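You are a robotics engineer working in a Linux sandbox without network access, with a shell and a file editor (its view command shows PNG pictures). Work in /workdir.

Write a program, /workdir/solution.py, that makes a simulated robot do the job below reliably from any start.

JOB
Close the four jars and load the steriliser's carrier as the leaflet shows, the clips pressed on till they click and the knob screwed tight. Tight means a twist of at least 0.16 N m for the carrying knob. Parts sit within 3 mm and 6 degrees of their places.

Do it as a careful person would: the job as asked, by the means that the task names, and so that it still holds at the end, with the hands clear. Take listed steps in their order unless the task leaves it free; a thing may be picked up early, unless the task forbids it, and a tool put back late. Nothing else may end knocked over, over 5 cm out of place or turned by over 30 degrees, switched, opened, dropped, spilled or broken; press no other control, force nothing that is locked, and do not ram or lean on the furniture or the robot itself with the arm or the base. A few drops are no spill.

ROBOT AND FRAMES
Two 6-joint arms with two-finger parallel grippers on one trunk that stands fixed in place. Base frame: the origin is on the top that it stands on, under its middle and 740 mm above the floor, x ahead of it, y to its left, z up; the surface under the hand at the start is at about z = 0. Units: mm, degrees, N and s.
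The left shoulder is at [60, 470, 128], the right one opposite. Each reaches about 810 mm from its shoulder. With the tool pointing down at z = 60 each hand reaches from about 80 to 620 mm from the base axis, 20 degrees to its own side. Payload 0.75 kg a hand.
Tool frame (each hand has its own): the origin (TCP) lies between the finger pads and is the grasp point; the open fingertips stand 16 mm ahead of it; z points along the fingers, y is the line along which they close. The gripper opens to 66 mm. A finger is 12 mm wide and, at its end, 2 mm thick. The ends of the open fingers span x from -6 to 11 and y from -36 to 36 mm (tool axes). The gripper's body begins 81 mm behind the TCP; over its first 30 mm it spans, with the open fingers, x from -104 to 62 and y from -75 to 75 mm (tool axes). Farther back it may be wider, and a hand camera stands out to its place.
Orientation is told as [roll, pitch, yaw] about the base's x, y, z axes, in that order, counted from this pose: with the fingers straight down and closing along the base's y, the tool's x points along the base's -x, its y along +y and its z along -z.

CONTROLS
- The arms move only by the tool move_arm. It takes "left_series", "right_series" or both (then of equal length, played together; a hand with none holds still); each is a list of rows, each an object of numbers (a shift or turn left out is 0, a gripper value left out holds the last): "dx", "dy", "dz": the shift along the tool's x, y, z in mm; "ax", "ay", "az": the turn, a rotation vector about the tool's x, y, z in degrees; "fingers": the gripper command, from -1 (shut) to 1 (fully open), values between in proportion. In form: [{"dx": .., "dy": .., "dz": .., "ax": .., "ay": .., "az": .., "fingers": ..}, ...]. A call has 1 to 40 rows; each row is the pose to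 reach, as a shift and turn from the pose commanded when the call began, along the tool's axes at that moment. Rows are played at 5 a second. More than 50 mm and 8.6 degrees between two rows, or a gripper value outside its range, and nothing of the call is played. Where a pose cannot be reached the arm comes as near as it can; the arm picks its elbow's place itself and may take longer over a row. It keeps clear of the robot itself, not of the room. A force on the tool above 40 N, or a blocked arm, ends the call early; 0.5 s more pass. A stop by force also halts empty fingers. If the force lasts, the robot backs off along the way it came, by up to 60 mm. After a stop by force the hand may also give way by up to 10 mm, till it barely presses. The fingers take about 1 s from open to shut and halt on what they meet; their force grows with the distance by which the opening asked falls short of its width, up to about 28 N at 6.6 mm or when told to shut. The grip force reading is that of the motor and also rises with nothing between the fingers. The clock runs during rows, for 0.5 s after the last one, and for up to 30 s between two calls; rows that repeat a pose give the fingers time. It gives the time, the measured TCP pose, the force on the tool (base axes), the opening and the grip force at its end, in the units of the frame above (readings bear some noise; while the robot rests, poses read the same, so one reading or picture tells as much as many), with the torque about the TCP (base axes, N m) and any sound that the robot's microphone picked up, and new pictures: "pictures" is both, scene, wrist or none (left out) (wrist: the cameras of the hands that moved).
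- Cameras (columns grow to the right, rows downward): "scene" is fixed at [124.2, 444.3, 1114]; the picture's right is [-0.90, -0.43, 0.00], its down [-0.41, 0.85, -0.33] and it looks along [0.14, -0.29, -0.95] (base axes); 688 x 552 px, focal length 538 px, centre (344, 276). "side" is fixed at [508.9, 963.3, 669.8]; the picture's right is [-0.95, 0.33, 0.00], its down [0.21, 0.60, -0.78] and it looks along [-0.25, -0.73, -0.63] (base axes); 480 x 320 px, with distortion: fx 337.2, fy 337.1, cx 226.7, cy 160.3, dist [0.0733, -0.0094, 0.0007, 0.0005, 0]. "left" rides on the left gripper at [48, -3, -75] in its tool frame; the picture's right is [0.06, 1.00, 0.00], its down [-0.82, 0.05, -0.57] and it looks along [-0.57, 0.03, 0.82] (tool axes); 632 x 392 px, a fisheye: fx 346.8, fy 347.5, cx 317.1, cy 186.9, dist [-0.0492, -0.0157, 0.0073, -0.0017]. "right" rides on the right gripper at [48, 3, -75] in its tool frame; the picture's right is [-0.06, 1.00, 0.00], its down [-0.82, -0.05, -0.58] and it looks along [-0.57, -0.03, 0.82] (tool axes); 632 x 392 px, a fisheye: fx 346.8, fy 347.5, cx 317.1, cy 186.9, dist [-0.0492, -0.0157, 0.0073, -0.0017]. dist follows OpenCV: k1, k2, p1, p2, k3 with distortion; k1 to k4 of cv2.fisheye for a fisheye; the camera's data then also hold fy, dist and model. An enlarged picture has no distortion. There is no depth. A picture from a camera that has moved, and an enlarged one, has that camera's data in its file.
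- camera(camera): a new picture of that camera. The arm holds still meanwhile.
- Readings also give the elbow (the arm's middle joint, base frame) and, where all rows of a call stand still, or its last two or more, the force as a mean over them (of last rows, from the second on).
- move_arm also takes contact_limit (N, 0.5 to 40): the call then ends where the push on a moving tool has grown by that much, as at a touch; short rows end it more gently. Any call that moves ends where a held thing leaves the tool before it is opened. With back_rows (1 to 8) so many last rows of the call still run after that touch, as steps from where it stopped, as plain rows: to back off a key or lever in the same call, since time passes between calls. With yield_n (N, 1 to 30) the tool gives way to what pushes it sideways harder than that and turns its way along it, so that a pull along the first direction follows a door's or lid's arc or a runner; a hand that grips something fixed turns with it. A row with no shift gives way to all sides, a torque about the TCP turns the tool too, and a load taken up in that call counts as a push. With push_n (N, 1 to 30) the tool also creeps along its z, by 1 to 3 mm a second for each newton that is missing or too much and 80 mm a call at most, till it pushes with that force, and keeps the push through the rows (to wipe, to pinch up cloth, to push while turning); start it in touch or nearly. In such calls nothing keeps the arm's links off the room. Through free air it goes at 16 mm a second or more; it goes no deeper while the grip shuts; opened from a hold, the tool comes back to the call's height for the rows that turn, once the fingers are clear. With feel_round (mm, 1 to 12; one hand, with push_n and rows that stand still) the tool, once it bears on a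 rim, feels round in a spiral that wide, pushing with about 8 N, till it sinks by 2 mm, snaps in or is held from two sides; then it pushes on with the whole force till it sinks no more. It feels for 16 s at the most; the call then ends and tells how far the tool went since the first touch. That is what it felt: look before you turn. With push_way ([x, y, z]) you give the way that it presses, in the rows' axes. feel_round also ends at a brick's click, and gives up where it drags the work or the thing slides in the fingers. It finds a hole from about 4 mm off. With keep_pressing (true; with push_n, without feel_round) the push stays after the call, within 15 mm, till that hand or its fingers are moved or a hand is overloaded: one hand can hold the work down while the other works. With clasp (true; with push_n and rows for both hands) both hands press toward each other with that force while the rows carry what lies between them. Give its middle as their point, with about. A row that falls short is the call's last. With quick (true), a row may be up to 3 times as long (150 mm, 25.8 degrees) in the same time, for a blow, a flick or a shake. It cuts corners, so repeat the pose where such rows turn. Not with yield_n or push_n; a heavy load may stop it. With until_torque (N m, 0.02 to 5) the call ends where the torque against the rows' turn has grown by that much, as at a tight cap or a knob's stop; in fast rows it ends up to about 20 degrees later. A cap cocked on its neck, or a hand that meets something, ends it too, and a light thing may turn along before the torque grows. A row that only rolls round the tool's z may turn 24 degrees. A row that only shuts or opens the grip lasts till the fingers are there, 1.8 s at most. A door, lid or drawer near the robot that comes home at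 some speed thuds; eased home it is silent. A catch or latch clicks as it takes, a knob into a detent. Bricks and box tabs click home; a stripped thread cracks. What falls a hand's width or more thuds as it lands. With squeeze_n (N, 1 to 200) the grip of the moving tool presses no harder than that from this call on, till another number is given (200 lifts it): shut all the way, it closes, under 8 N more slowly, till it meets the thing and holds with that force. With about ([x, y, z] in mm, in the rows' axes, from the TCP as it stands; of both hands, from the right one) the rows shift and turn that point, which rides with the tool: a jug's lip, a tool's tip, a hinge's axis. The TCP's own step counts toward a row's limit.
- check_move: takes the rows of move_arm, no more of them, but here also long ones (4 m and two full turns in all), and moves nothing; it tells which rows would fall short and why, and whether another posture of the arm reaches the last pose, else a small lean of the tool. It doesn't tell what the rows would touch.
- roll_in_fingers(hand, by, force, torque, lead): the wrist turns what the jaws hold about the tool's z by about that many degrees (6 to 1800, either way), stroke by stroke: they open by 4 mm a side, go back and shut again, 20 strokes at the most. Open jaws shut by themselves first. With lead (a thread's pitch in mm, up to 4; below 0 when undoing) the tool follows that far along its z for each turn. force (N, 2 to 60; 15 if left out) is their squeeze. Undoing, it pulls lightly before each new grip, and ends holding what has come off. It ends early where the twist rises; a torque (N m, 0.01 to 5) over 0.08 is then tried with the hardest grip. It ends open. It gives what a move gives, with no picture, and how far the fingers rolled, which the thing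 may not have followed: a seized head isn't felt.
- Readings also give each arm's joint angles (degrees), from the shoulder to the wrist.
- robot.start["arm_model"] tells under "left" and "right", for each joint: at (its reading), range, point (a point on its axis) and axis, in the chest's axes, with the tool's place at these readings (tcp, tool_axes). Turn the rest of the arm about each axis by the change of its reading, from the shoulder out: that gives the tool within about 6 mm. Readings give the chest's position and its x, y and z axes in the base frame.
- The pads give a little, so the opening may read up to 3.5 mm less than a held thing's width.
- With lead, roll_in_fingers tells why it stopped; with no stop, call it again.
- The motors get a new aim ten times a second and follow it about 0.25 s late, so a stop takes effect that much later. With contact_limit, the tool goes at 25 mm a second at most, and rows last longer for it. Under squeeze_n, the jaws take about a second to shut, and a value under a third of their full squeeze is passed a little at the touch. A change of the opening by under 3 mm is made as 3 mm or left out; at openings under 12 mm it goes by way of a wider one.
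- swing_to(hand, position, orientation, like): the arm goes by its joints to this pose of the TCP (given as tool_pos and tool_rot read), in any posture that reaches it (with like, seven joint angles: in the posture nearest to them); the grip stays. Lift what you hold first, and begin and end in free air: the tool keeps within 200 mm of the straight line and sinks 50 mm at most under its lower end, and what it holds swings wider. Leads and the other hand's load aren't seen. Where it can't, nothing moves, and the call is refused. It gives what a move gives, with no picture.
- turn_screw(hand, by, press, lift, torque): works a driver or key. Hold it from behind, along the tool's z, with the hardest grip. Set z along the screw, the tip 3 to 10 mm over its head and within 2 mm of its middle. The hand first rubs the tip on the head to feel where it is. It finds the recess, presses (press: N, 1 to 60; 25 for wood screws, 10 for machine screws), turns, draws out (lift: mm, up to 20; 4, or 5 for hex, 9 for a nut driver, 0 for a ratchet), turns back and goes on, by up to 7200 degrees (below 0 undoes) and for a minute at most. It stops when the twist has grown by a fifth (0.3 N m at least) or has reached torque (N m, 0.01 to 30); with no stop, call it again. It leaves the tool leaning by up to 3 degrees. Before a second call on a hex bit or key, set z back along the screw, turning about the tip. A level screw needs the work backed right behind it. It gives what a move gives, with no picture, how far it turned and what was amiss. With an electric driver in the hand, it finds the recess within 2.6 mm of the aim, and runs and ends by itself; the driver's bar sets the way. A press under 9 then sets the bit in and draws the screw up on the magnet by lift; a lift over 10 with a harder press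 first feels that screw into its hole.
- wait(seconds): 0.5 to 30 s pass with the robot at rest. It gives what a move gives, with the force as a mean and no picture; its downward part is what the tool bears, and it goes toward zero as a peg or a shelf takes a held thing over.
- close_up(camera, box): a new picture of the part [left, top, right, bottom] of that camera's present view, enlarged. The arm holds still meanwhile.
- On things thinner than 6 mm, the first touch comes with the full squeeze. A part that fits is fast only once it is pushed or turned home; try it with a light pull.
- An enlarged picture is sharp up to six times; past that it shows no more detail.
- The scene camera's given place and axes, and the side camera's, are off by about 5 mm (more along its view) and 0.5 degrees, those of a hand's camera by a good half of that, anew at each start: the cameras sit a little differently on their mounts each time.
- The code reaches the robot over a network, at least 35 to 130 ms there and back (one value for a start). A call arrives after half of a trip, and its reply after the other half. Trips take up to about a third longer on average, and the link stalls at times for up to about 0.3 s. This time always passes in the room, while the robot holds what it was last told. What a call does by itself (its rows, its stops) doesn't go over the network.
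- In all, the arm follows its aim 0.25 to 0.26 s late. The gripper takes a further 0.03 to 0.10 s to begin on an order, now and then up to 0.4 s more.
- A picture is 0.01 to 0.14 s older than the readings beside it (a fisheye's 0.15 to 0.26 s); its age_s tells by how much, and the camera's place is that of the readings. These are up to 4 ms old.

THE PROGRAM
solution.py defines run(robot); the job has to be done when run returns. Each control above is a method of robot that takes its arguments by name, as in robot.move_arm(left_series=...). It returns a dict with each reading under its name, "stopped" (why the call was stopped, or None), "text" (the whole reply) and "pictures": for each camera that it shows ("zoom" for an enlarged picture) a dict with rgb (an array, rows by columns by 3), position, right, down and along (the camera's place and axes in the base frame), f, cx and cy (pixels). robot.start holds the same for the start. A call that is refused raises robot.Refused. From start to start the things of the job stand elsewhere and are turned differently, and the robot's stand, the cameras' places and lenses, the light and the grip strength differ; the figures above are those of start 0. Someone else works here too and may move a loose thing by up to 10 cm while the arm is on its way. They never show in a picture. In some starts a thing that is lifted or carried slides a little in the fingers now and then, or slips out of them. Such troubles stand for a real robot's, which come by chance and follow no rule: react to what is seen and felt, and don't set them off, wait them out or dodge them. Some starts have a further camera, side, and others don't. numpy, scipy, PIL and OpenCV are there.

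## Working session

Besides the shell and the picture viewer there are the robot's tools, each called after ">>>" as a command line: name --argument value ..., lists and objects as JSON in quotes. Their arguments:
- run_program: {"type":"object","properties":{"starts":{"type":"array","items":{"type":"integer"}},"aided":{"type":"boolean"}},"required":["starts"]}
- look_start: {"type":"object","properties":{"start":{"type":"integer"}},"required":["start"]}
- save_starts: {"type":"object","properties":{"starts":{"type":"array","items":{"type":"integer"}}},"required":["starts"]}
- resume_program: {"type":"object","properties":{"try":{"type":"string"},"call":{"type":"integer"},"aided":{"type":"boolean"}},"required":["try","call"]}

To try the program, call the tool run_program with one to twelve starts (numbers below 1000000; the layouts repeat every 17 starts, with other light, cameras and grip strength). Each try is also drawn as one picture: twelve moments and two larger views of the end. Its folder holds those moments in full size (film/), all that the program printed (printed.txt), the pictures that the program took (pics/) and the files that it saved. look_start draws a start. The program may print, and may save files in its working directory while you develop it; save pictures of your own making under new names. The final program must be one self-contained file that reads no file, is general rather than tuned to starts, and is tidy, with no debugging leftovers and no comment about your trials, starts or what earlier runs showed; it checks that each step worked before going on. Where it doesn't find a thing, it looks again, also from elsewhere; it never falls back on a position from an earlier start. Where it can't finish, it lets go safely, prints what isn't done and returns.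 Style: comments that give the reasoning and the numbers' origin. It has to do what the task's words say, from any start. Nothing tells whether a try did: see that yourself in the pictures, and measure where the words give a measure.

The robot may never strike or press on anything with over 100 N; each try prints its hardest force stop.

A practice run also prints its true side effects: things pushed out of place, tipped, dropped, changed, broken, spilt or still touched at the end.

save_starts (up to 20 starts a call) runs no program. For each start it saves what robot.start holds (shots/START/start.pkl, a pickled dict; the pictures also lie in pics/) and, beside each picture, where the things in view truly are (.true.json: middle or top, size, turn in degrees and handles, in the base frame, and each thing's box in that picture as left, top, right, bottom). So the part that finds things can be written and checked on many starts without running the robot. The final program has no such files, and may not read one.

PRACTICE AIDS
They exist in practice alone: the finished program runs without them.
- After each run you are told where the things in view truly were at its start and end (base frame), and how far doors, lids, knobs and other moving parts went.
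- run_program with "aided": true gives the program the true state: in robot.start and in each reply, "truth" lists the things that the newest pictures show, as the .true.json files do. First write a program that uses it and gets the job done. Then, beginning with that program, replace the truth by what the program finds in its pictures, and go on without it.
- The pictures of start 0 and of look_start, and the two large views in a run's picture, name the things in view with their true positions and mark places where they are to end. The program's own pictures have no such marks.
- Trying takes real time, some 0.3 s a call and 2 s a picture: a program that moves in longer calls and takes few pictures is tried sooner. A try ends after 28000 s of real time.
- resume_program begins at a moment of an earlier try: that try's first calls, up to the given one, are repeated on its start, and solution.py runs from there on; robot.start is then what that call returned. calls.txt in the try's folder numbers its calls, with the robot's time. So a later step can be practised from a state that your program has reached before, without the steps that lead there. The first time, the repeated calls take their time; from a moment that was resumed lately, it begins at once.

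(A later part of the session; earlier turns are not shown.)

>>> run_program --starts '[378,379,380,381,382,383,384,385,386,387,388,389]' --aided true

```text
start 378: the program ran to its end; ended at 1901 s after 1158 calls; force stops 0; side effects: none; picture: runs/063_start378/film.png
truly, at the start (base frame, mm): jar carrier middle [372.0, 97.0, 74.0], turned -96.0 degrees; cherry jar middle [141.0, 320.0, 41.0], turned -96.0 degrees; rubber seal middle [301.0, -118.0, 18.0], turned -179.0 degrees; glass lid middle [186.0, 31.0, 9.0], turned -58.0 degrees; bean jar middle [453.0, 310.0, 41.0], turned -170.0 degrees; rubber seal middle [302.0, -202.0, 18.0], turned -179.0 degrees; glass lid middle [326.0, 317.0, 9.0], turned -81.0 degrees; mirabelle jar middle [471.0, 407.0, 41.0], turned 145.0 degrees; rubber seal middle [303.0, -286.0, 18.0], turned -179.0 degrees; glass lid middle [222.0, 476.0, 9.0], turned -133.0 degrees; damson jar middle [642.0, -10.0, 41.0], turned -17.0 degrees; rubber seal middle [304.0, -370.0, 18.0], turned -179.0 degrees; glass lid middle [350.0, 433.0, 9.0], turned -136.0 degrees; preserving thermometer middle [610.0, -116.0, 98.0], turned -108.0 degrees; spring clip middle [203.0, -296.0, 7.0], turned 111.0 degrees; spring clip middle [493.0, -152.0, 7.0], turned 17.0 degrees
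truly, at the end (base frame, mm): jar carrier middle [372.0, 97.0, 74.0], turned -96.0 degrees; cherry jar middle [423.0, 138.0, 53.0], turned -29.0 degrees; rubber seal middle [427.0, 141.0, 92.0], turned 40.0 degrees; glass lid middle [330.0, 147.0, 95.0], turned -35.0 degrees; bean jar middle [413.0, 46.0, 53.0], turned 137.0 degrees; rubber seal middle [333.0, 144.0, 92.0], turned -52.0 degrees; glass lid middle [320.0, 56.0, 95.0], turned -161.0 degrees; mirabelle jar middle [330.0, 148.0, 53.0], turned 108.0 degrees; rubber seal middle [416.0, 43.0, 92.0], turned -51.0 degrees; glass lid middle [413.0, 47.0, 95.0], turned 132.0 degrees; damson jar middle [320.0, 57.0, 53.0], turned -171.0 degrees; rubber seal middle [325.0, 60.0, 92.0], turned 39.0 degrees; glass lid middle [423.0, 137.0, 95.0], turned -128.0 degrees; preserving thermometer middle [460.0, 88.0, 104.0], turned -67.0 degrees; spring clip middle [423.0, 138.0, 99.0], turned -97.0 degrees; spring clip middle [413.0, 46.0, 99.0], turned -96.0 degrees
Trouble: the clip sits askew
The jars are closed and the carrier is loaded.

start 379: the program ran to its end; ended at 1983 s after 1203 calls; force stops 0; side effects: none; picture: runs/063_start379/film.png
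truly, at the start (base frame, mm): jar carrier middle [368.0, 65.0, 74.0], turned -84.0 degrees; cherry jar middle [150.0, 674.0, 25.0], turned 165.0 degrees; rubber seal middle [281.0, -137.0, 18.0], turned 179.0 degrees; glass lid middle [620.0, 37.0, 9.0], turned 156.0 degrees; bean jar middle [351.0, 425.0, 41.0], turned -17.0 degrees; rubber seal middle [279.0, -221.0, 18.0], turned 179.0 degrees; glass lid middle [319.0, 269.0, 9.0], turned 84.0 degrees; mirabelle jar middle [422.0, 273.0, 41.0], turned -107.0 degrees; rubber seal middle [278.0, -305.0, 18.0], turned 179.0 degrees; glass lid middle [462.0, 365.0, 9.0], turned 61.0 degrees; damson jar middle [222.0, 353.0, 41.0], turned -132.0 degrees; rubber seal middle [276.0, -389.0, 18.0], turned 179.0 degrees; glass lid middle [461.0, 597.0, 9.0], turned -166.0 degrees; preserving thermometer middle [548.0, -176.0, 98.0], turned -104.0 degrees; spring clip middle [605.0, -64.0, 7.0], turned 58.0 degrees; spring clip middle [412.0, -146.0, 7.0], turned -123.0 degrees
truly, at the end (base frame, mm): jar carrier middle [368.0, 65.0, 74.0], turned -84.0 degrees; cherry jar middle [409.0, 116.0, 53.0], turned 119.0 degrees; rubber seal middle [413.0, 119.0, 92.0], turned 51.0 degrees; glass lid middle [418.0, 24.0, 95.0], turned 72.0 degrees; bean jar middle [418.0, 24.0, 53.0], turned -131.0 degrees; rubber seal middle [329.0, 17.0, 92.0], turned 52.0 degrees; glass lid middle [326.0, 13.0, 95.0], turned 32.0 degrees; mirabelle jar middle [317.0, 106.0, 53.0], turned -134.0 degrees; rubber seal middle [321.0, 103.0, 92.0], turned -39.0 degrees; glass lid middle [317.0, 105.0, 95.0], turned 23.0 degrees; damson jar middle [326.0, 13.0, 53.0], turned 159.0 degrees; rubber seal middle [421.0, 21.0, 92.0], turned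 -39.0 degrees; glass lid middle [410.0, 115.0, 95.0], turned -175.0 degrees; preserving thermometer middle [456.0, 74.0, 104.0], turned 7.0 degrees; spring clip middle [317.0, 106.0, 99.0], turned 95.0 degrees; spring clip middle [326.0, 13.0, 99.0], turned 96.0 degrees
Trouble: the cherry jar is not where it was
The jars are closed and the carrier is loaded.

start 380: the program ran to its end; ended at 1881 s after 1131 calls; force stops 0; side effects: none; picture: runs/063_start380/film.png
truly, at the start (base frame, mm): jar carrier middle [345.0, 53.0, 74.0], turned -91.0 degrees; cherry jar middle [299.0, 354.0, 41.0], turned -152.0 degrees; rubber seal middle [213.0, -152.0, 18.0], turned 179.0 degrees; glass lid middle [371.0, 255.0, 9.0], turned -108.0 degrees; bean jar middle [549.0, 52.0, 41.0], turned -37.0 degrees; rubber seal middle [211.0, -235.0, 18.0], turned 179.0 degrees; glass lid middle [56.0, 232.0, 9.0], turned 67.0 degrees; mirabelle jar middle [440.0, 543.0, 41.0], turned 118.0 degrees; rubber seal middle [209.0, -319.0, 18.0], turned 179.0 degrees; glass lid middle [397.0, 444.0, 9.0], turned 46.0 degrees; damson jar middle [174.0, 166.0, 41.0], turned 165.0 degrees; rubber seal middle [207.0, -403.0, 18.0], turned 179.0 degrees; glass lid middle [302.0, 503.0, 9.0], turned -166.0 degrees; preserving thermometer middle [591.0, -75.0, 98.0], turned -104.0 degrees; spring clip middle [165.0, -36.0, 7.0], turned 128.0 degrees; spring clip middle [378.0, -176.0, 7.0], turned 5.0 degrees
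truly, at the end (base frame, mm): jar carrier middle [345.0, 53.0, 74.0], turned -91.0 degrees; cherry jar middle [393.0, 98.0, 53.0], turned -123.0 degrees; rubber seal middle [397.0, 101.0, 92.0], turned 43.0 degrees; glass lid middle [300.0, 99.0, 95.0], turned -123.0 degrees; bean jar middle [392.0, 6.0, 53.0], turned -47.0 degrees; rubber seal middle [303.0, 96.0, 92.0], turned -47.0 degrees; glass lid middle [298.0, 6.0, 95.0], turned 68.0 degrees; mirabelle jar middle [300.0, 100.0, 53.0], turned 61.0 degrees; rubber seal middle [396.0, 2.0, 92.0], turned -46.0 degrees; glass lid middle [393.0, 97.0, 95.0], turned 45.0 degrees; damson jar middle [298.0, 7.0, 53.0], turned 120.0 degrees; rubber seal middle [301.0, 11.0, 92.0], turned 45.0 degrees; glass lid middle [392.0, 6.0, 95.0], turned 26.0 degrees; preserving thermometer middle [433.0, 51.0, 104.0], turned -79.0 degrees; spring clip middle [300.0, 100.0, 99.0], turned 88.0 degrees; spring clip middle [392.0, 6.0, 99.0], turned 88.0 degrees
Trouble: the clip lies otherwise than was planned for
Trouble: the right hand has met something
The jars are closed and the carrier is loaded.

start 381: the program ran to its end; ended at 1699 s after 1055 calls; force stops 0; side effects: none; picture: runs/063_start381/film.png
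truly, at the start (base frame, mm): jar carrier middle [410.0, 13.0, 74.0], turned -92.0 degrees; cherry jar middle [451.0, 220.0, 41.0], turned -63.0 degrees; rubber seal middle [272.0, -196.0, 18.0], turned 180.0 degrees; glass lid middle [345.0, 289.0, 9.0], turned -140.0 degrees; bean jar middle [441.0, 322.0, 41.0], turned -76.0 degrees; rubber seal middle [272.0, -280.0, 18.0], turned 180.0 degrees; glass lid middle [187.0, 123.0, 9.0], turned -138.0 degrees; mirabelle jar middle [465.0, 499.0, 41.0], turned -134.0 degrees; rubber seal middle [271.0, -364.0, 18.0], turned 180.0 degrees; glass lid middle [207.0, 214.0, 9.0], turned 3.0 degrees; damson jar middle [594.0, 17.0, 41.0], turned 108.0 degrees; rubber seal middle [270.0, -448.0, 18.0], turned 180.0 degrees; glass lid middle [340.0, 182.0, 9.0], turned 79.0 degrees; preserving thermometer middle [618.0, -138.0, 98.0], turned -91.0 degrees; spring clip middle [698.0, -325.0, 7.0], turned -66.0 degrees; spring clip middle [179.0, 20.0, 7.0], turned -126.0 degrees
truly, at the end (base frame, mm): jar carrier middle [408.0, 13.0, 74.0], turned -91.0 degrees; cherry jar middle [456.0, 59.0, 53.0], turned -88.0 degrees; rubber seal middle [366.0, -28.0, 92.0], turned 43.0 degrees; glass lid middle [362.0, -32.0, 95.0], turned -36.0 degrees; bean jar middle [454.0, -35.0, 53.0], turned 80.0 degrees; rubber seal middle [366.0, 59.0, 92.0], turned -48.0 degrees; glass lid middle [454.0, -36.0, 95.0], turned -135.0 degrees; mirabelle jar middle [363.0, 62.0, 53.0], turned 173.0 degrees; rubber seal middle [459.0, -40.0, 92.0], turned -46.0 degrees; glass lid middle [456.0, 60.0, 95.0], turned 152.0 degrees; damson jar middle [361.0, -32.0, 53.0], turned 154.0 degrees; rubber seal middle [460.0, 63.0, 92.0], turned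 43.0 degrees; glass lid middle [362.0, 61.0, 95.0], turned 77.0 degrees; preserving thermometer middle [496.0, 11.0, 104.0], turned -75.0 degrees; spring clip middle [361.0, -32.0, 99.0], turned 89.0 degrees; spring clip middle [456.0, 59.0, 99.0], turned 89.0 degrees
The jars are closed and the carrier is loaded.

start 382: the program ran to its end; ended at 1710 s after 1112 calls; force stops 1, the hardest at 40 N; side effects: none; picture: runs/063_start382/film.png
truly, at the start (base frame, mm): jar carrier middle [383.0, 57.0, 74.0], turned -91.0 degrees; cherry jar middle [469.0, 520.0, 41.0], turned -86.0 degrees; rubber seal middle [276.0, -128.0, 18.0], turned -175.0 degrees; glass lid middle [412.0, 399.0, 9.0], turned -86.0 degrees; bean jar middle [423.0, 282.0, 41.0], turned 55.0 degrees; rubber seal middle [284.0, -211.0, 18.0], turned -175.0 degrees; glass lid middle [518.0, 291.0, 9.0], turned 82.0 degrees; mirabelle jar middle [449.0, 602.0, 41.0], turned 95.0 degrees; rubber seal middle [292.0, -295.0, 18.0], turned -175.0 degrees; glass lid middle [200.0, 119.0, 9.0], turned 47.0 degrees; damson jar middle [206.0, 286.0, 41.0], turned -2.0 degrees; rubber seal middle [300.0, -379.0, 18.0], turned -175.0 degrees; glass lid middle [317.0, 529.0, 9.0], turned 64.0 degrees; preserving thermometer middle [554.0, -121.0, 98.0], turned -90.0 degrees; spring clip middle [433.0, -124.0, 7.0], turned 35.0 degrees; spring clip middle [154.0, -23.0, 7.0], turned -81.0 degrees
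truly, at the end (base frame, mm): jar carrier middle [382.0, 57.0, 74.0], turned -91.0 degrees; cherry jar middle [429.0, 103.0, 53.0], turned -78.0 degrees; rubber seal middle [338.0, 100.0, 92.0], turned -46.0 degrees; glass lid middle [336.0, 10.0, 95.0], turned -161.0 degrees; bean jar middle [429.0, 11.0, 53.0], turned -31.0 degrees; rubber seal middle [339.0, 14.0, 92.0], turned 45.0 degrees; glass lid middle [429.0, 10.0, 95.0], turned 5.0 degrees; mirabelle jar middle [335.0, 104.0, 53.0], turned 2.0 degrees; rubber seal middle [432.0, 7.0, 92.0], turned -45.0 degrees; glass lid middle [430.0, 103.0, 95.0], turned 109.0 degrees; damson jar middle [336.0, 10.0, 53.0], turned -64.0 degrees; rubber seal middle [433.0, 106.0, 92.0], turned 44.0 degrees; glass lid middle [335.0, 103.0, 95.0], turned 3.0 degrees; preserving thermometer middle [471.0, 56.0, 104.0], turned -3.0 degrees; spring clip middle [336.0, 10.0, 99.0], turned 89.0 degrees; spring clip middle [335.0, 104.0, 99.0], turned 89.0 degrees
The jars are closed and the carrier is loaded.

start 383: the program ran to its end; ended at 1808 s after 1163 calls; force stops 0; side effects: none; picture: runs/063_start383/film.png
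truly, at the start (base frame, mm): jar carrier middle [390.0, 50.0, 74.0], turned -90.0 degrees; cherry jar middle [424.0, 514.0, 41.0], turned -162.0 degrees; rubber seal middle [197.0, -14.0, 18.0], turned 176.0 degrees; glass lid middle [312.0, 224.0, 9.0], turned -161.0 degrees; bean jar middle [148.0, 192.0, 41.0], turned -8.0 degrees; rubber seal middle [191.0, -97.0, 18.0], turned 176.0 degrees; glass lid middle [514.0, 219.0, 9.0], turned -99.0 degrees; mirabelle jar middle [518.0, 326.0, 41.0], turned 26.0 degrees; rubber seal middle [185.0, -181.0, 18.0], turned 176.0 degrees; glass lid middle [206.0, 99.0, 9.0], turned -119.0 degrees; damson jar middle [361.0, 337.0, 41.0], turned -62.0 degrees; rubber seal middle [180.0, -265.0, 18.0], turned 176.0 degrees; glass lid middle [526.0, 462.0, 9.0], turned 52.0 degrees; preserving thermometer middle [555.0, -122.0, 98.0], turned -101.0 degrees; spring clip middle [618.0, 49.0, 7.0], turned -179.0 degrees; spring clip middle [644.0, -17.0, 7.0], turned 5.0 degrees
truly, at the end (base frame, mm): jar carrier middle [390.0, 50.0, 74.0], turned -90.0 degrees; cherry jar middle [436.0, 98.0, 53.0], turned 91.0 degrees; rubber seal middle [440.0, 102.0, 92.0], turned 45.0 degrees; glass lid middle [343.0, 5.0, 95.0], turned 154.0 degrees; bean jar middle [435.0, 3.0, 53.0], turned -143.0 degrees; rubber seal middle [346.0, 95.0, 92.0], turned -46.0 degrees; glass lid middle [436.0, 98.0, 95.0], turned -70.0 degrees; mirabelle jar middle [343.0, 98.0, 53.0], turned -7.0 degrees; rubber seal middle [347.0, 7.0, 92.0], turned 45.0 degrees; glass lid middle [435.0, 2.0, 95.0], turned -118.0 degrees; damson jar middle [343.0, 4.0, 53.0], turned -139.0 degrees; rubber seal middle [439.0, -2.0, 92.0], turned -45.0 degrees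; glass lid middle [343.0, 98.0, 95.0], turned -10.0 degrees; preserving thermometer middle [478.0, 50.0, 104.0], turned -97.0 degrees; spring clip middle [436.0, 98.0, 99.0], turned 90.0 degrees; spring clip middle [343.0, 98.0, 99.0], turned 89.0 degrees
The jars are closed and the carrier is loaded.

start 384: the program ran to its end; ended at 1661 s after 1019 calls; force stops 0; side effects: none; picture: runs/063_start384/film.png
truly, at the start (base frame, mm): jar carrier middle [340.0, 0.0, 74.0], turned -90.0 degrees; cherry jar middle [364.0, 403.0, 41.0], turned 56.0 degrees; rubber seal middle [243.0, -190.0, 18.0], turned 179.0 degrees; glass lid middle [162.0, 120.0, 9.0], turned 128.0 degrees; bean jar middle [141.0, 217.0, 41.0], turned 41.0 degrees; rubber seal middle [241.0, -274.0, 18.0], turned 179.0 degrees; glass lid middle [308.0, 555.0, 9.0], turned 176.0 degrees; mirabelle jar middle [479.0, 512.0, 41.0], turned 149.0 degrees; rubber seal middle [239.0, -358.0, 18.0], turned 179.0 degrees; glass lid middle [415.0, 209.0, 9.0], turned -156.0 degrees; damson jar middle [514.0, -40.0, 41.0], turned -107.0 degrees; rubber seal middle [236.0, -442.0, 18.0], turned 179.0 degrees; glass lid middle [162.0, 340.0, 9.0], turned 170.0 degrees; preserving thermometer middle [357.0, -196.0, 98.0], turned -106.0 degrees; spring clip middle [87.0, -129.0, 7.0], turned 161.0 degrees; spring clip middle [410.0, -313.0, 7.0], turned -117.0 degrees
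truly, at the end (base frame, mm): jar carrier middle [339.0, 0.0, 74.0], turned -89.0 degrees; cherry jar middle [386.0, 47.0, 53.0], turned 87.0 degrees; rubber seal middle [294.0, 43.0, 92.0], turned -45.0 degrees; glass lid middle [387.0, -46.0, 95.0], turned 141.0 degrees; bean jar middle [387.0, -47.0, 53.0], turned -106.0 degrees; rubber seal middle [298.0, -42.0, 92.0], turned 45.0 degrees; glass lid middle [387.0, 47.0, 95.0], turned 144.0 degrees; mirabelle jar middle [291.0, 46.0, 53.0], turned 76.0 degrees; rubber seal middle [392.0, -50.0, 92.0], turned -44.0 degrees; glass lid middle [290.0, 46.0, 95.0], turned 173.0 degrees; damson jar middle [294.0, -47.0, 53.0], turned -150.0 degrees; rubber seal middle [391.0, 51.0, 92.0], turned 45.0 degrees; glass lid middle [294.0, -46.0, 95.0], turned -86.0 degrees; preserving thermometer middle [427.0, 1.0, 104.0], turned -123.0 degrees; spring clip middle [386.0, 47.0, 99.0], turned 91.0 degrees; spring clip middle [387.0, -47.0, 99.0], turned -89.0 degrees
Trouble: the cherry jar is not where it was
The jars are closed and the carrier is loaded.

start 385: the program ran to its end; ended at 1838 s after 1142 calls; force stops 0; side effects: none; picture: runs/063_start385/film.png
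truly, at the start (base frame, mm): jar carrier middle [390.0, -50.0, 74.0], turned -90.0 degrees; cherry jar middle [285.0, 204.0, 41.0], turned 57.0 degrees; rubber seal middle [195.0, -242.0, 18.0], turned -169.0 degrees; glass lid middle [187.0, -109.0, 9.0], turned 163.0 degrees; bean jar middle [325.0, 102.0, 41.0], turned -92.0 degrees; rubber seal middle [211.0, -325.0, 18.0], turned -169.0 degrees; glass lid middle [351.0, 435.0, 9.0], turned -137.0 degrees; mirabelle jar middle [207.0, 348.0, 41.0], turned -136.0 degrees; rubber seal middle [227.0, -407.0, 18.0], turned -169.0 degrees; glass lid middle [428.0, 152.0, 9.0], turned -131.0 degrees; damson jar middle [447.0, 255.0, 41.0], turned 152.0 degrees; rubber seal middle [243.0, -490.0, 18.0], turned -169.0 degrees; glass lid middle [159.0, 45.0, 9.0], turned 54.0 degrees; preserving thermometer middle [581.0, -211.0, 98.0], turned -120.0 degrees; spring clip middle [627.0, -89.0, 7.0], turned 13.0 degrees; spring clip middle [615.0, -320.0, 7.0], turned -162.0 degrees
truly, at the end (base frame, mm): jar carrier middle [390.0, -50.0, 74.0], turned -90.0 degrees; cherry jar middle [436.0, -3.0, 53.0], turned -77.0 degrees; rubber seal middle [348.0, -92.0, 92.0], turned 46.0 degrees; glass lid middle [438.0, -98.0, 95.0], turned 89.0 degrees; bean jar middle [437.0, -98.0, 53.0], turned -48.0 degrees; rubber seal middle [441.0, -102.0, 92.0], turned -43.0 degrees; glass lid middle [436.0, -4.0, 95.0], turned -32.0 degrees; mirabelle jar middle [342.0, -3.0, 53.0], turned -139.0 degrees; rubber seal middle [439.0, 0.0, 92.0], turned 44.0 degrees; glass lid middle [343.0, -3.0, 95.0], turned -118.0 degrees; damson jar middle [344.0, -97.0, 53.0], turned 34.0 degrees; rubber seal middle [345.0, -7.0, 92.0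], turned -47.0 degrees; glass lid middle [345.0, -97.0, 95.0], turned 37.0 degrees; preserving thermometer middle [478.0, -50.0, 104.0], turned 3.0 degrees; spring clip middle [437.0, -98.0, 99.0], turned -90.0 degrees; spring clip middle [344.0, -97.0, 99.0], turned 90.0 degrees
Trouble: the cherry jar hangs askew
The jars are closed and the carrier is loaded.

start 386: the program ran to its end; ended at 1901 s after 1190 calls; force stops 0; side effects: none; picture: runs/063_start386/film.png
truly, at the start (base frame, mm): jar carrier middle [343.0, 39.0, 74.0], turned -1.0 degrees; cherry jar middle [442.0, 546.0, 41.0], turned 7.0 degrees; rubber seal middle [280.0, -140.0, 18.0], turned -179.0 degrees; glass lid middle [543.0, -72.0, 9.0], turned -2.0 degrees; bean jar middle [461.0, 317.0, 41.0], turned -91.0 degrees; rubber seal middle [281.0, -223.0, 18.0], turned -179.0 degrees; glass lid middle [120.0, 300.0, 9.0], turned 149.0 degrees; mirabelle jar middle [536.0, 223.0, 41.0], turned -59.0 degrees; rubber seal middle [283.0, -307.0, 18.0], turned -179.0 degrees; glass lid middle [403.0, 220.0, 9.0], turned 28.0 degrees; damson jar middle [322.0, 330.0, 41.0], turned 22.0 degrees; rubber seal middle [284.0, -391.0, 18.0], turned -179.0 degrees; glass lid middle [267.0, 499.0, 9.0], turned -9.0 degrees; preserving thermometer middle [533.0, -165.0, 98.0], turned -88.0 degrees; spring clip middle [615.0, 8.0, 7.0], turned 164.0 degrees; spring clip middle [113.0, -121.0, 7.0], turned -75.0 degrees
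truly, at the end (base frame, mm): jar carrier middle [343.0, 39.0, 74.0], turned -1.0 degrees; cherry jar middle [296.0, 86.0, 53.0], turned -69.0 degrees; rubber seal middle [300.0, -4.0, 92.0], turned 43.0 degrees; glass lid middle [389.0, -9.0, 95.0], turned 86.0 degrees; bean jar middle [391.0, 85.0, 53.0], turned -128.0 degrees; rubber seal middle [384.0, -5.0, 92.0], turned 134.0 degrees; glass lid middle [296.0, -8.0, 95.0], turned 133.0 degrees; mirabelle jar middle [296.0, -8.0, 53.0], turned -142.0 degrees; rubber seal middle [395.0, 88.0, 92.0], turned 44.0 degrees; glass lid middle [295.0, 85.0, 95.0], turned -2.0 degrees; damson jar middle [389.0, -9.0, 53.0], turned 34.0 degrees; rubber seal middle [292.0, 89.0, 92.0], turned 132.0 degrees; glass lid middle [391.0, 85.0, 95.0], turned -10.0 degrees; preserving thermometer middle [344.0, 128.0, 104.0], turned 32.0 degrees; spring clip middle [296.0, 86.0, 99.0], turned -1.0 degrees; spring clip middle [296.0, -8.0, 99.0], turned 180.0 degrees
Trouble: the bean jar is not where it was
Trouble: the clip sits askew
Trouble: the clip sits askew
Trouble: the clip sits askew
The jars are closed and the carrier is loaded.

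start 387: the program ran to its end; ended at 1787 s after 1150 calls; force stops 1, the hardest at 40 N; side effects: none; picture: runs/063_start387/film.png
truly, at the start (base frame, mm): jar carrier middle [390.0, 50.0, 74.0], turned -90.0 degrees; cherry jar middle [442.0, 525.0, 41.0], turned -126.0 degrees; rubber seal middle [271.0, -117.0, 18.0], turned -177.0 degrees; glass lid middle [428.0, 320.0, 9.0], turned 131.0 degrees; bean jar middle [428.0, 223.0, 41.0], turned -35.0 degrees; rubber seal middle [274.0, -201.0, 18.0], turned -177.0 degrees; glass lid middle [202.0, 509.0, 9.0], turned -125.0 degrees; mirabelle jar middle [128.0, 240.0, 41.0], turned 91.0 degrees; rubber seal middle [278.0, -285.0, 18.0], turned -177.0 degrees; glass lid middle [301.0, 302.0, 9.0], turned 179.0 degrees; damson jar middle [426.0, 415.0, 41.0], turned -84.0 degrees; rubber seal middle [282.0, -369.0, 18.0], turned -177.0 degrees; glass lid middle [222.0, 198.0, 9.0], turned 167.0 degrees; preserving thermometer middle [396.0, -172.0, 98.0], turned -99.0 degrees; spring clip middle [650.0, -128.0, 7.0], turned -135.0 degrees; spring clip middle [600.0, 12.0, 7.0], turned -116.0 degrees
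truly, at the end (base frame, mm): jar carrier middle [390.0, 50.0, 74.0], turned -90.0 degrees; cherry jar middle [435.0, 97.0, 53.0], turned -123.0 degrees; rubber seal middle [439.0, 100.0, 92.0], turned 45.0 degrees; glass lid middle [342.0, 97.0, 95.0], turned 96.0 degrees; bean jar middle [437.0, 4.0, 53.0], turned 147.0 degrees; rubber seal middle [348.0, 6.0, 92.0], turned 42.0 degrees; glass lid middle [437.0, 4.0, 95.0], turned 9.0 degrees; mirabelle jar middle [343.0, 96.0, 53.0], turned 113.0 degrees; rubber seal middle [442.0, 1.0, 92.0], turned -46.0 degrees; glass lid middle [344.0, 2.0, 95.0], turned 118.0 degrees; damson jar middle [344.0, 2.0, 53.0], turned -175.0 degrees; rubber seal middle [346.0, 93.0, 92.0], turned -47.0 degrees; glass lid middle [435.0, 97.0, 95.0], turned -131.0 degrees; preserving thermometer middle [478.0, 51.0, 104.0], turned -144.0 degrees; spring clip middle [343.0, 96.0, 99.0], turned 90.0 degrees; spring clip middle [435.0, 97.0, 99.0], turned 90.0 degrees
Trouble: the clip is not where it was
The jars are closed and the carrier is loaded.

start 388: the program ran to its end; ended at 1711 s after 1088 calls; force stops 0; side effects: none; picture: runs/063_start388/film.png
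truly, at the start (base frame, mm): jar carrier middle [327.0, -4.0, 74.0], turned -93.0 degrees; cherry jar middle [54.0, 149.0, 41.0], turned 1.0 degrees; rubber seal middle [240.0, -174.0, 18.0], turned -180.0 degrees; glass lid middle [433.0, 244.0, 9.0], turned -58.0 degrees; bean jar middle [344.0, 197.0, 41.0], turned -10.0 degrees; rubber seal middle [240.0, -258.0, 18.0], turned -180.0 degrees; glass lid middle [269.0, 406.0, 9.0], turned -175.0 degrees; mirabelle jar middle [467.0, 470.0, 41.0], turned -119.0 degrees; rubber seal middle [240.0, -342.0, 18.0], turned -180.0 degrees; glass lid middle [83.0, 331.0, 9.0], turned -11.0 degrees; damson jar middle [316.0, 320.0, 41.0], turned 19.0 degrees; rubber seal middle [240.0, -426.0, 18.0], turned -180.0 degrees; glass lid middle [255.0, 199.0, 9.0], turned -150.0 degrees; preserving thermometer middle [347.0, -280.0, 98.0], turned -86.0 degrees; spring clip middle [597.0, -32.0, 7.0], turned 8.0 degrees; spring clip middle [73.0, -163.0, 7.0], turned -157.0 degrees
truly, at the end (base frame, mm): jar carrier middle [327.0, -4.0, 74.0], turned -93.0 degrees; cherry jar middle [375.0, 40.0, 53.0], turned -23.0 degrees; rubber seal middle [286.0, 42.0, 92.0], turned -48.0 degrees; glass lid middle [375.0, 39.0, 95.0], turned -134.0 degrees; bean jar middle [372.0, -53.0, 53.0], turned -160.0 degrees; rubber seal middle [376.0, -58.0, 92.0], turned -49.0 degrees; glass lid middle [278.0, -50.0, 95.0], turned -147.0 degrees; mirabelle jar middle [283.0, 45.0, 53.0], turned 179.0 degrees; rubber seal middle [283.0, -46.0, 92.0], turned 42.0 degrees; glass lid middle [373.0, -54.0, 95.0], turned -149.0 degrees; damson jar middle [279.0, -49.0, 53.0], turned -136.0 degrees; rubber seal middle [379.0, 43.0, 92.0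], turned 43.0 degrees; glass lid middle [284.0, 46.0, 95.0], turned -152.0 degrees; preserving thermometer middle [415.0, -8.0, 104.0], turned -42.0 degrees; spring clip middle [372.0, -53.0, 99.0], turned -92.0 degrees; spring clip middle [283.0, 45.0, 99.0], turned 88.0 degrees
The jars are closed and the carrier is loaded.

start 389: the program ran to its end; ended at 1894 s after 1112 calls; force stops 0; side effects: none; picture: runs/063_start389/film.png
truly, at the start (base frame, mm): jar carrier middle [420.0, -49.0, 74.0], turned -91.0 degrees; cherry jar middle [220.0, 66.0, 41.0], turned 126.0 degrees; rubber seal middle [201.0, -246.0, 18.0], turned -164.0 degrees; glass lid middle [313.0, 187.0, 9.0], turned -174.0 degrees; bean jar middle [223.0, -35.0, 41.0], turned 2.0 degrees; rubber seal middle [224.0, -327.0, 18.0], turned -164.0 degrees; glass lid middle [425.0, 517.0, 9.0], turned 27.0 degrees; mirabelle jar middle [216.0, 215.0, 41.0], turned 41.0 degrees; rubber seal middle [247.0, -408.0, 18.0], turned -164.0 degrees; glass lid middle [494.0, 225.0, 9.0], turned 12.0 degrees; damson jar middle [402.0, 307.0, 41.0], turned 91.0 degrees; rubber seal middle [270.0, -489.0, 18.0], turned -164.0 degrees; glass lid middle [244.0, 323.0, 9.0], turned -92.0 degrees; preserving thermometer middle [542.0, -304.0, 98.0], turned -96.0 degrees; spring clip middle [574.0, -104.0, 7.0], turned -111.0 degrees; spring clip middle [234.0, -112.0, 7.0], turned 175.0 degrees
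truly, at the end (base frame, mm): jar carrier middle [420.0, -49.0, 74.0], turned -90.0 degrees; cherry jar middle [466.0, -3.0, 53.0], turned -123.0 degrees; rubber seal middle [470.0, -101.0, 92.0], turned -47.0 degrees; glass lid middle [466.0, -97.0, 95.0], turned -148.0 degrees; bean jar middle [465.0, -97.0, 53.0], turned 9.0 degrees; rubber seal middle [378.0, -5.0, 92.0], turned -45.0 degrees; glass lid middle [371.0, -97.0, 95.0], turned 133.0 degrees; mirabelle jar middle [374.0, -2.0, 53.0], turned 90.0 degrees; rubber seal middle [470.0, 2.0, 92.0], turned 44.0 degrees; glass lid middle [375.0, -2.0, 95.0], turned 10.0 degrees; damson jar middle [372.0, -96.0, 53.0], turned -159.0 degrees; rubber seal middle [376.0, -92.0, 92.0], turned 46.0 degrees; glass lid middle [466.0, -2.0, 95.0], turned 26.0 degrees; preserving thermometer middle [508.0, -50.0, 104.0], turned 174.0 degrees; spring clip middle [466.0, -3.0, 99.0], turned -90.0 degrees; spring clip middle [374.0, -2.0, 99.0], turned 89.0 degrees
Trouble: the clip is not where it was
The jars are closed and the carrier is loaded.
```

```bash
cd /workdir; for d in runs/063*; do echo "$d fake $(grep -h 'FAKE ' $d/out.txt | cut -d' ' -f3) | under-lid yaws: $(grep 'UNDER LID' $d/out.txt | awk '{printf "%.1f ", $(NF-1)}') | squared $(grep -c 'SQUARED under' $d/out.txt) | lid as host $(grep -c FAKE2 $d/out.txt)"; done; grep -hE 'CLIP|FAKE2|TROUBLE|LET GO clip' runs/063_start386/out.txt runs/063_start378/out.txt | cut -c1-140; rm -rf /tmp/src_v3; cp -r src /tmp/src_v3; python3 final.py; cp solution.py /tmp/final_v3.py
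```

```text
runs/063_start378 fake -14 | under-lid yaws: -0.4 14.1 -0.0 -0.1 0.2  | squared 1 | lid as host 2
runs/063_start379 fake -14 | under-lid yaws: 0.1 -0.7 0.2 14.2 -0.0  | squared 1 | lid as host 2
runs/063_start380 fake -7 | under-lid yaws: -0.6 -0.6 5.4 0.1 0.8  | squared 1 | lid as host 2
runs/063_start381 fake 6 | under-lid yaws: -1.1 -1.2 -5.9 -0.1 0.7 0.1  | squared 1 | lid as host 2
runs/063_start382 fake -7 | under-lid yaws: -0.6 6.9 0.2 -0.5 0.7  | squared 1 | lid as host 2
runs/063_start383 fake 11 | under-lid yaws: 0.2 -0.5 -11.4 -0.0 -0.2 -1.0  | squared 1 | lid as host 2
runs/063_start384 fake 6 | under-lid yaws: 0.3 -6.1 -0.3 -0.8 -0.2  | squared 1 | lid as host 2
runs/063_start385 fake 11 | under-lid yaws: 0.8 1.8 -1.2 -11.0 -0.5  | squared 1 | lid as host 2
runs/063_start386 fake -14 | under-lid yaws: -2.0 -0.8 -0.5 13.7 -0.0  | squared 1 | lid as host 4
runs/063_start387 fake 20 | under-lid yaws: -0.3 -19.9 0.2 -2.5 -0.2  | squared 1 | lid as host 2
runs/063_start388 fake -7 | under-lid yaws: -0.1 6.6 0.8 -0.3 -0.5  | squared 1 | lid as host 2
runs/063_start389 fake 6 | under-lid yaws: -0.2 -0.0 -6.5 -1.0 -0.1  | squared 1 | lid as host 2
[104] TROUBLE the bean jar is not where it was ['           ~~~~~~~~~~~~^^^^^^^^^^^^^^^^^^^^^^^^^^^^^', '    return _ms(self,arm,thing,sprea
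[632] LET GO clip [-0.45 -0.28  2.06] -3.531717043604317 0.47388357638590156
[634] CLIP [-0.5  -1.    2.06] -3.531717043604317 0.47388357638590156
[634] TROUBLE the clip sits askew ['  File "solution.py", line 2587, in mount', '    ~~~~~~~~~~~~~~~^^^^^^^^^^^^^^^^^^^^^^^^', '    raise Tr
[668] LET GO clip [-1.47 -1.51  4.41] 0.4251277399497013 0.684600362927133
[670] CLIP [-1.49 -0.25  4.41] 0.4251277399497013 0.684600362927133
[723] FAKE2
[739] LET GO clip [-0.04 -3.65  0.83] 0.4077659851909914 0.5582774304799814
[741] CLIP [-0.04 -3.65  0.83] 0.4077659851909914 0.5582774304799814
[741] TROUBLE the clip sits askew ['  File "solution.py", line 2587, in mount', '    ~~~~~~~~~~~~~~~^^^^^^^^^^^^^^^^^^^^^^^^', '    raise Tr
[758] FAKE2
[776] LET GO clip [-0.85  0.04  3.27] -0.7078261217897222 0.44611788370318983
[778] CLIP [-0.86 -0.12  3.27] -0.7078261217897222 0.44611788370318983
[851] LET GO clip [-1.58 -0.42  2.31] 0.1701590711690386 0.6599681936947707
[853] CLIP [-0.45  0.77  2.31] 0.1701590711690386 0.6599681936947707
[909] FAKE2
[927] LET GO clip [-0.34  1.12  2.01] -3.2644136092326335 0.7366004255110955
[929] CLIP [-0.09 -0.54  2.01] -3.2644136092326335 0.7366004255110955
[929] TROUBLE the clip sits askew ['  File "solution.py", line 2587, in mount', '    ~~~~~~~~~~~~~~~^^^^^^^^^^^^^^^^^^^^^^^^', '    raise Tr
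[947] FAKE2
[965] LET GO clip [0.33 0.03 3.38] -0.4471581769569184 0.5062351663335192
[967] CLIP [ 0.42 -0.05  3.38] -0.4471581769569184 0.5062351663335192
[671] LET GO clip [0.35 0.28 2.31] 0.5156369032242765 0.7355447050557825
[673] CLIP [0.41 0.17 2.31] 0.5156369032242765 0.7355447050557825
[726] FAKE2
[742] LET GO clip [0.72 2.14 2.36] 0.494952269218075 0.3871362832832429
[744] CLIP [0.84 0.9  2.36] 0.494952269218075 0.3871362832832429
[820] LET GO clip [ 0.35  2.19 -1.43] 0.30694702016157294 1.905092724620939
[822] CLIP [ 0.03  2.86 -1.43] 0.30694702016157294 1.905092724620939
[822] TROUBLE the clip sits askew ['  File "solution.py", line 2587, in mount', '    ~~~~~~~~~~~~~~~^^^^^^^^^^^^^^^^^^^^^^^^', '    raise Tr
[854] LET GO clip [0.35 0.29 2.16] 0.4485403813263389 0.4724723207519174
[856] CLIP [0.19 0.57 2.16] 0.4485403813263389 0.4724723207519174
[918] FAKE2
[934] LET GO clip [-0.67 -0.84  2.31] -0.170297145615109 0.4089837290971764
[936] CLIP [-0.72  0.73  2.31] -0.170297145615109 0.4089837290971764
solution.py 2823 lines; longest 120 ; over 120: 0
undefined: []
unused: []
suspicious: []
```

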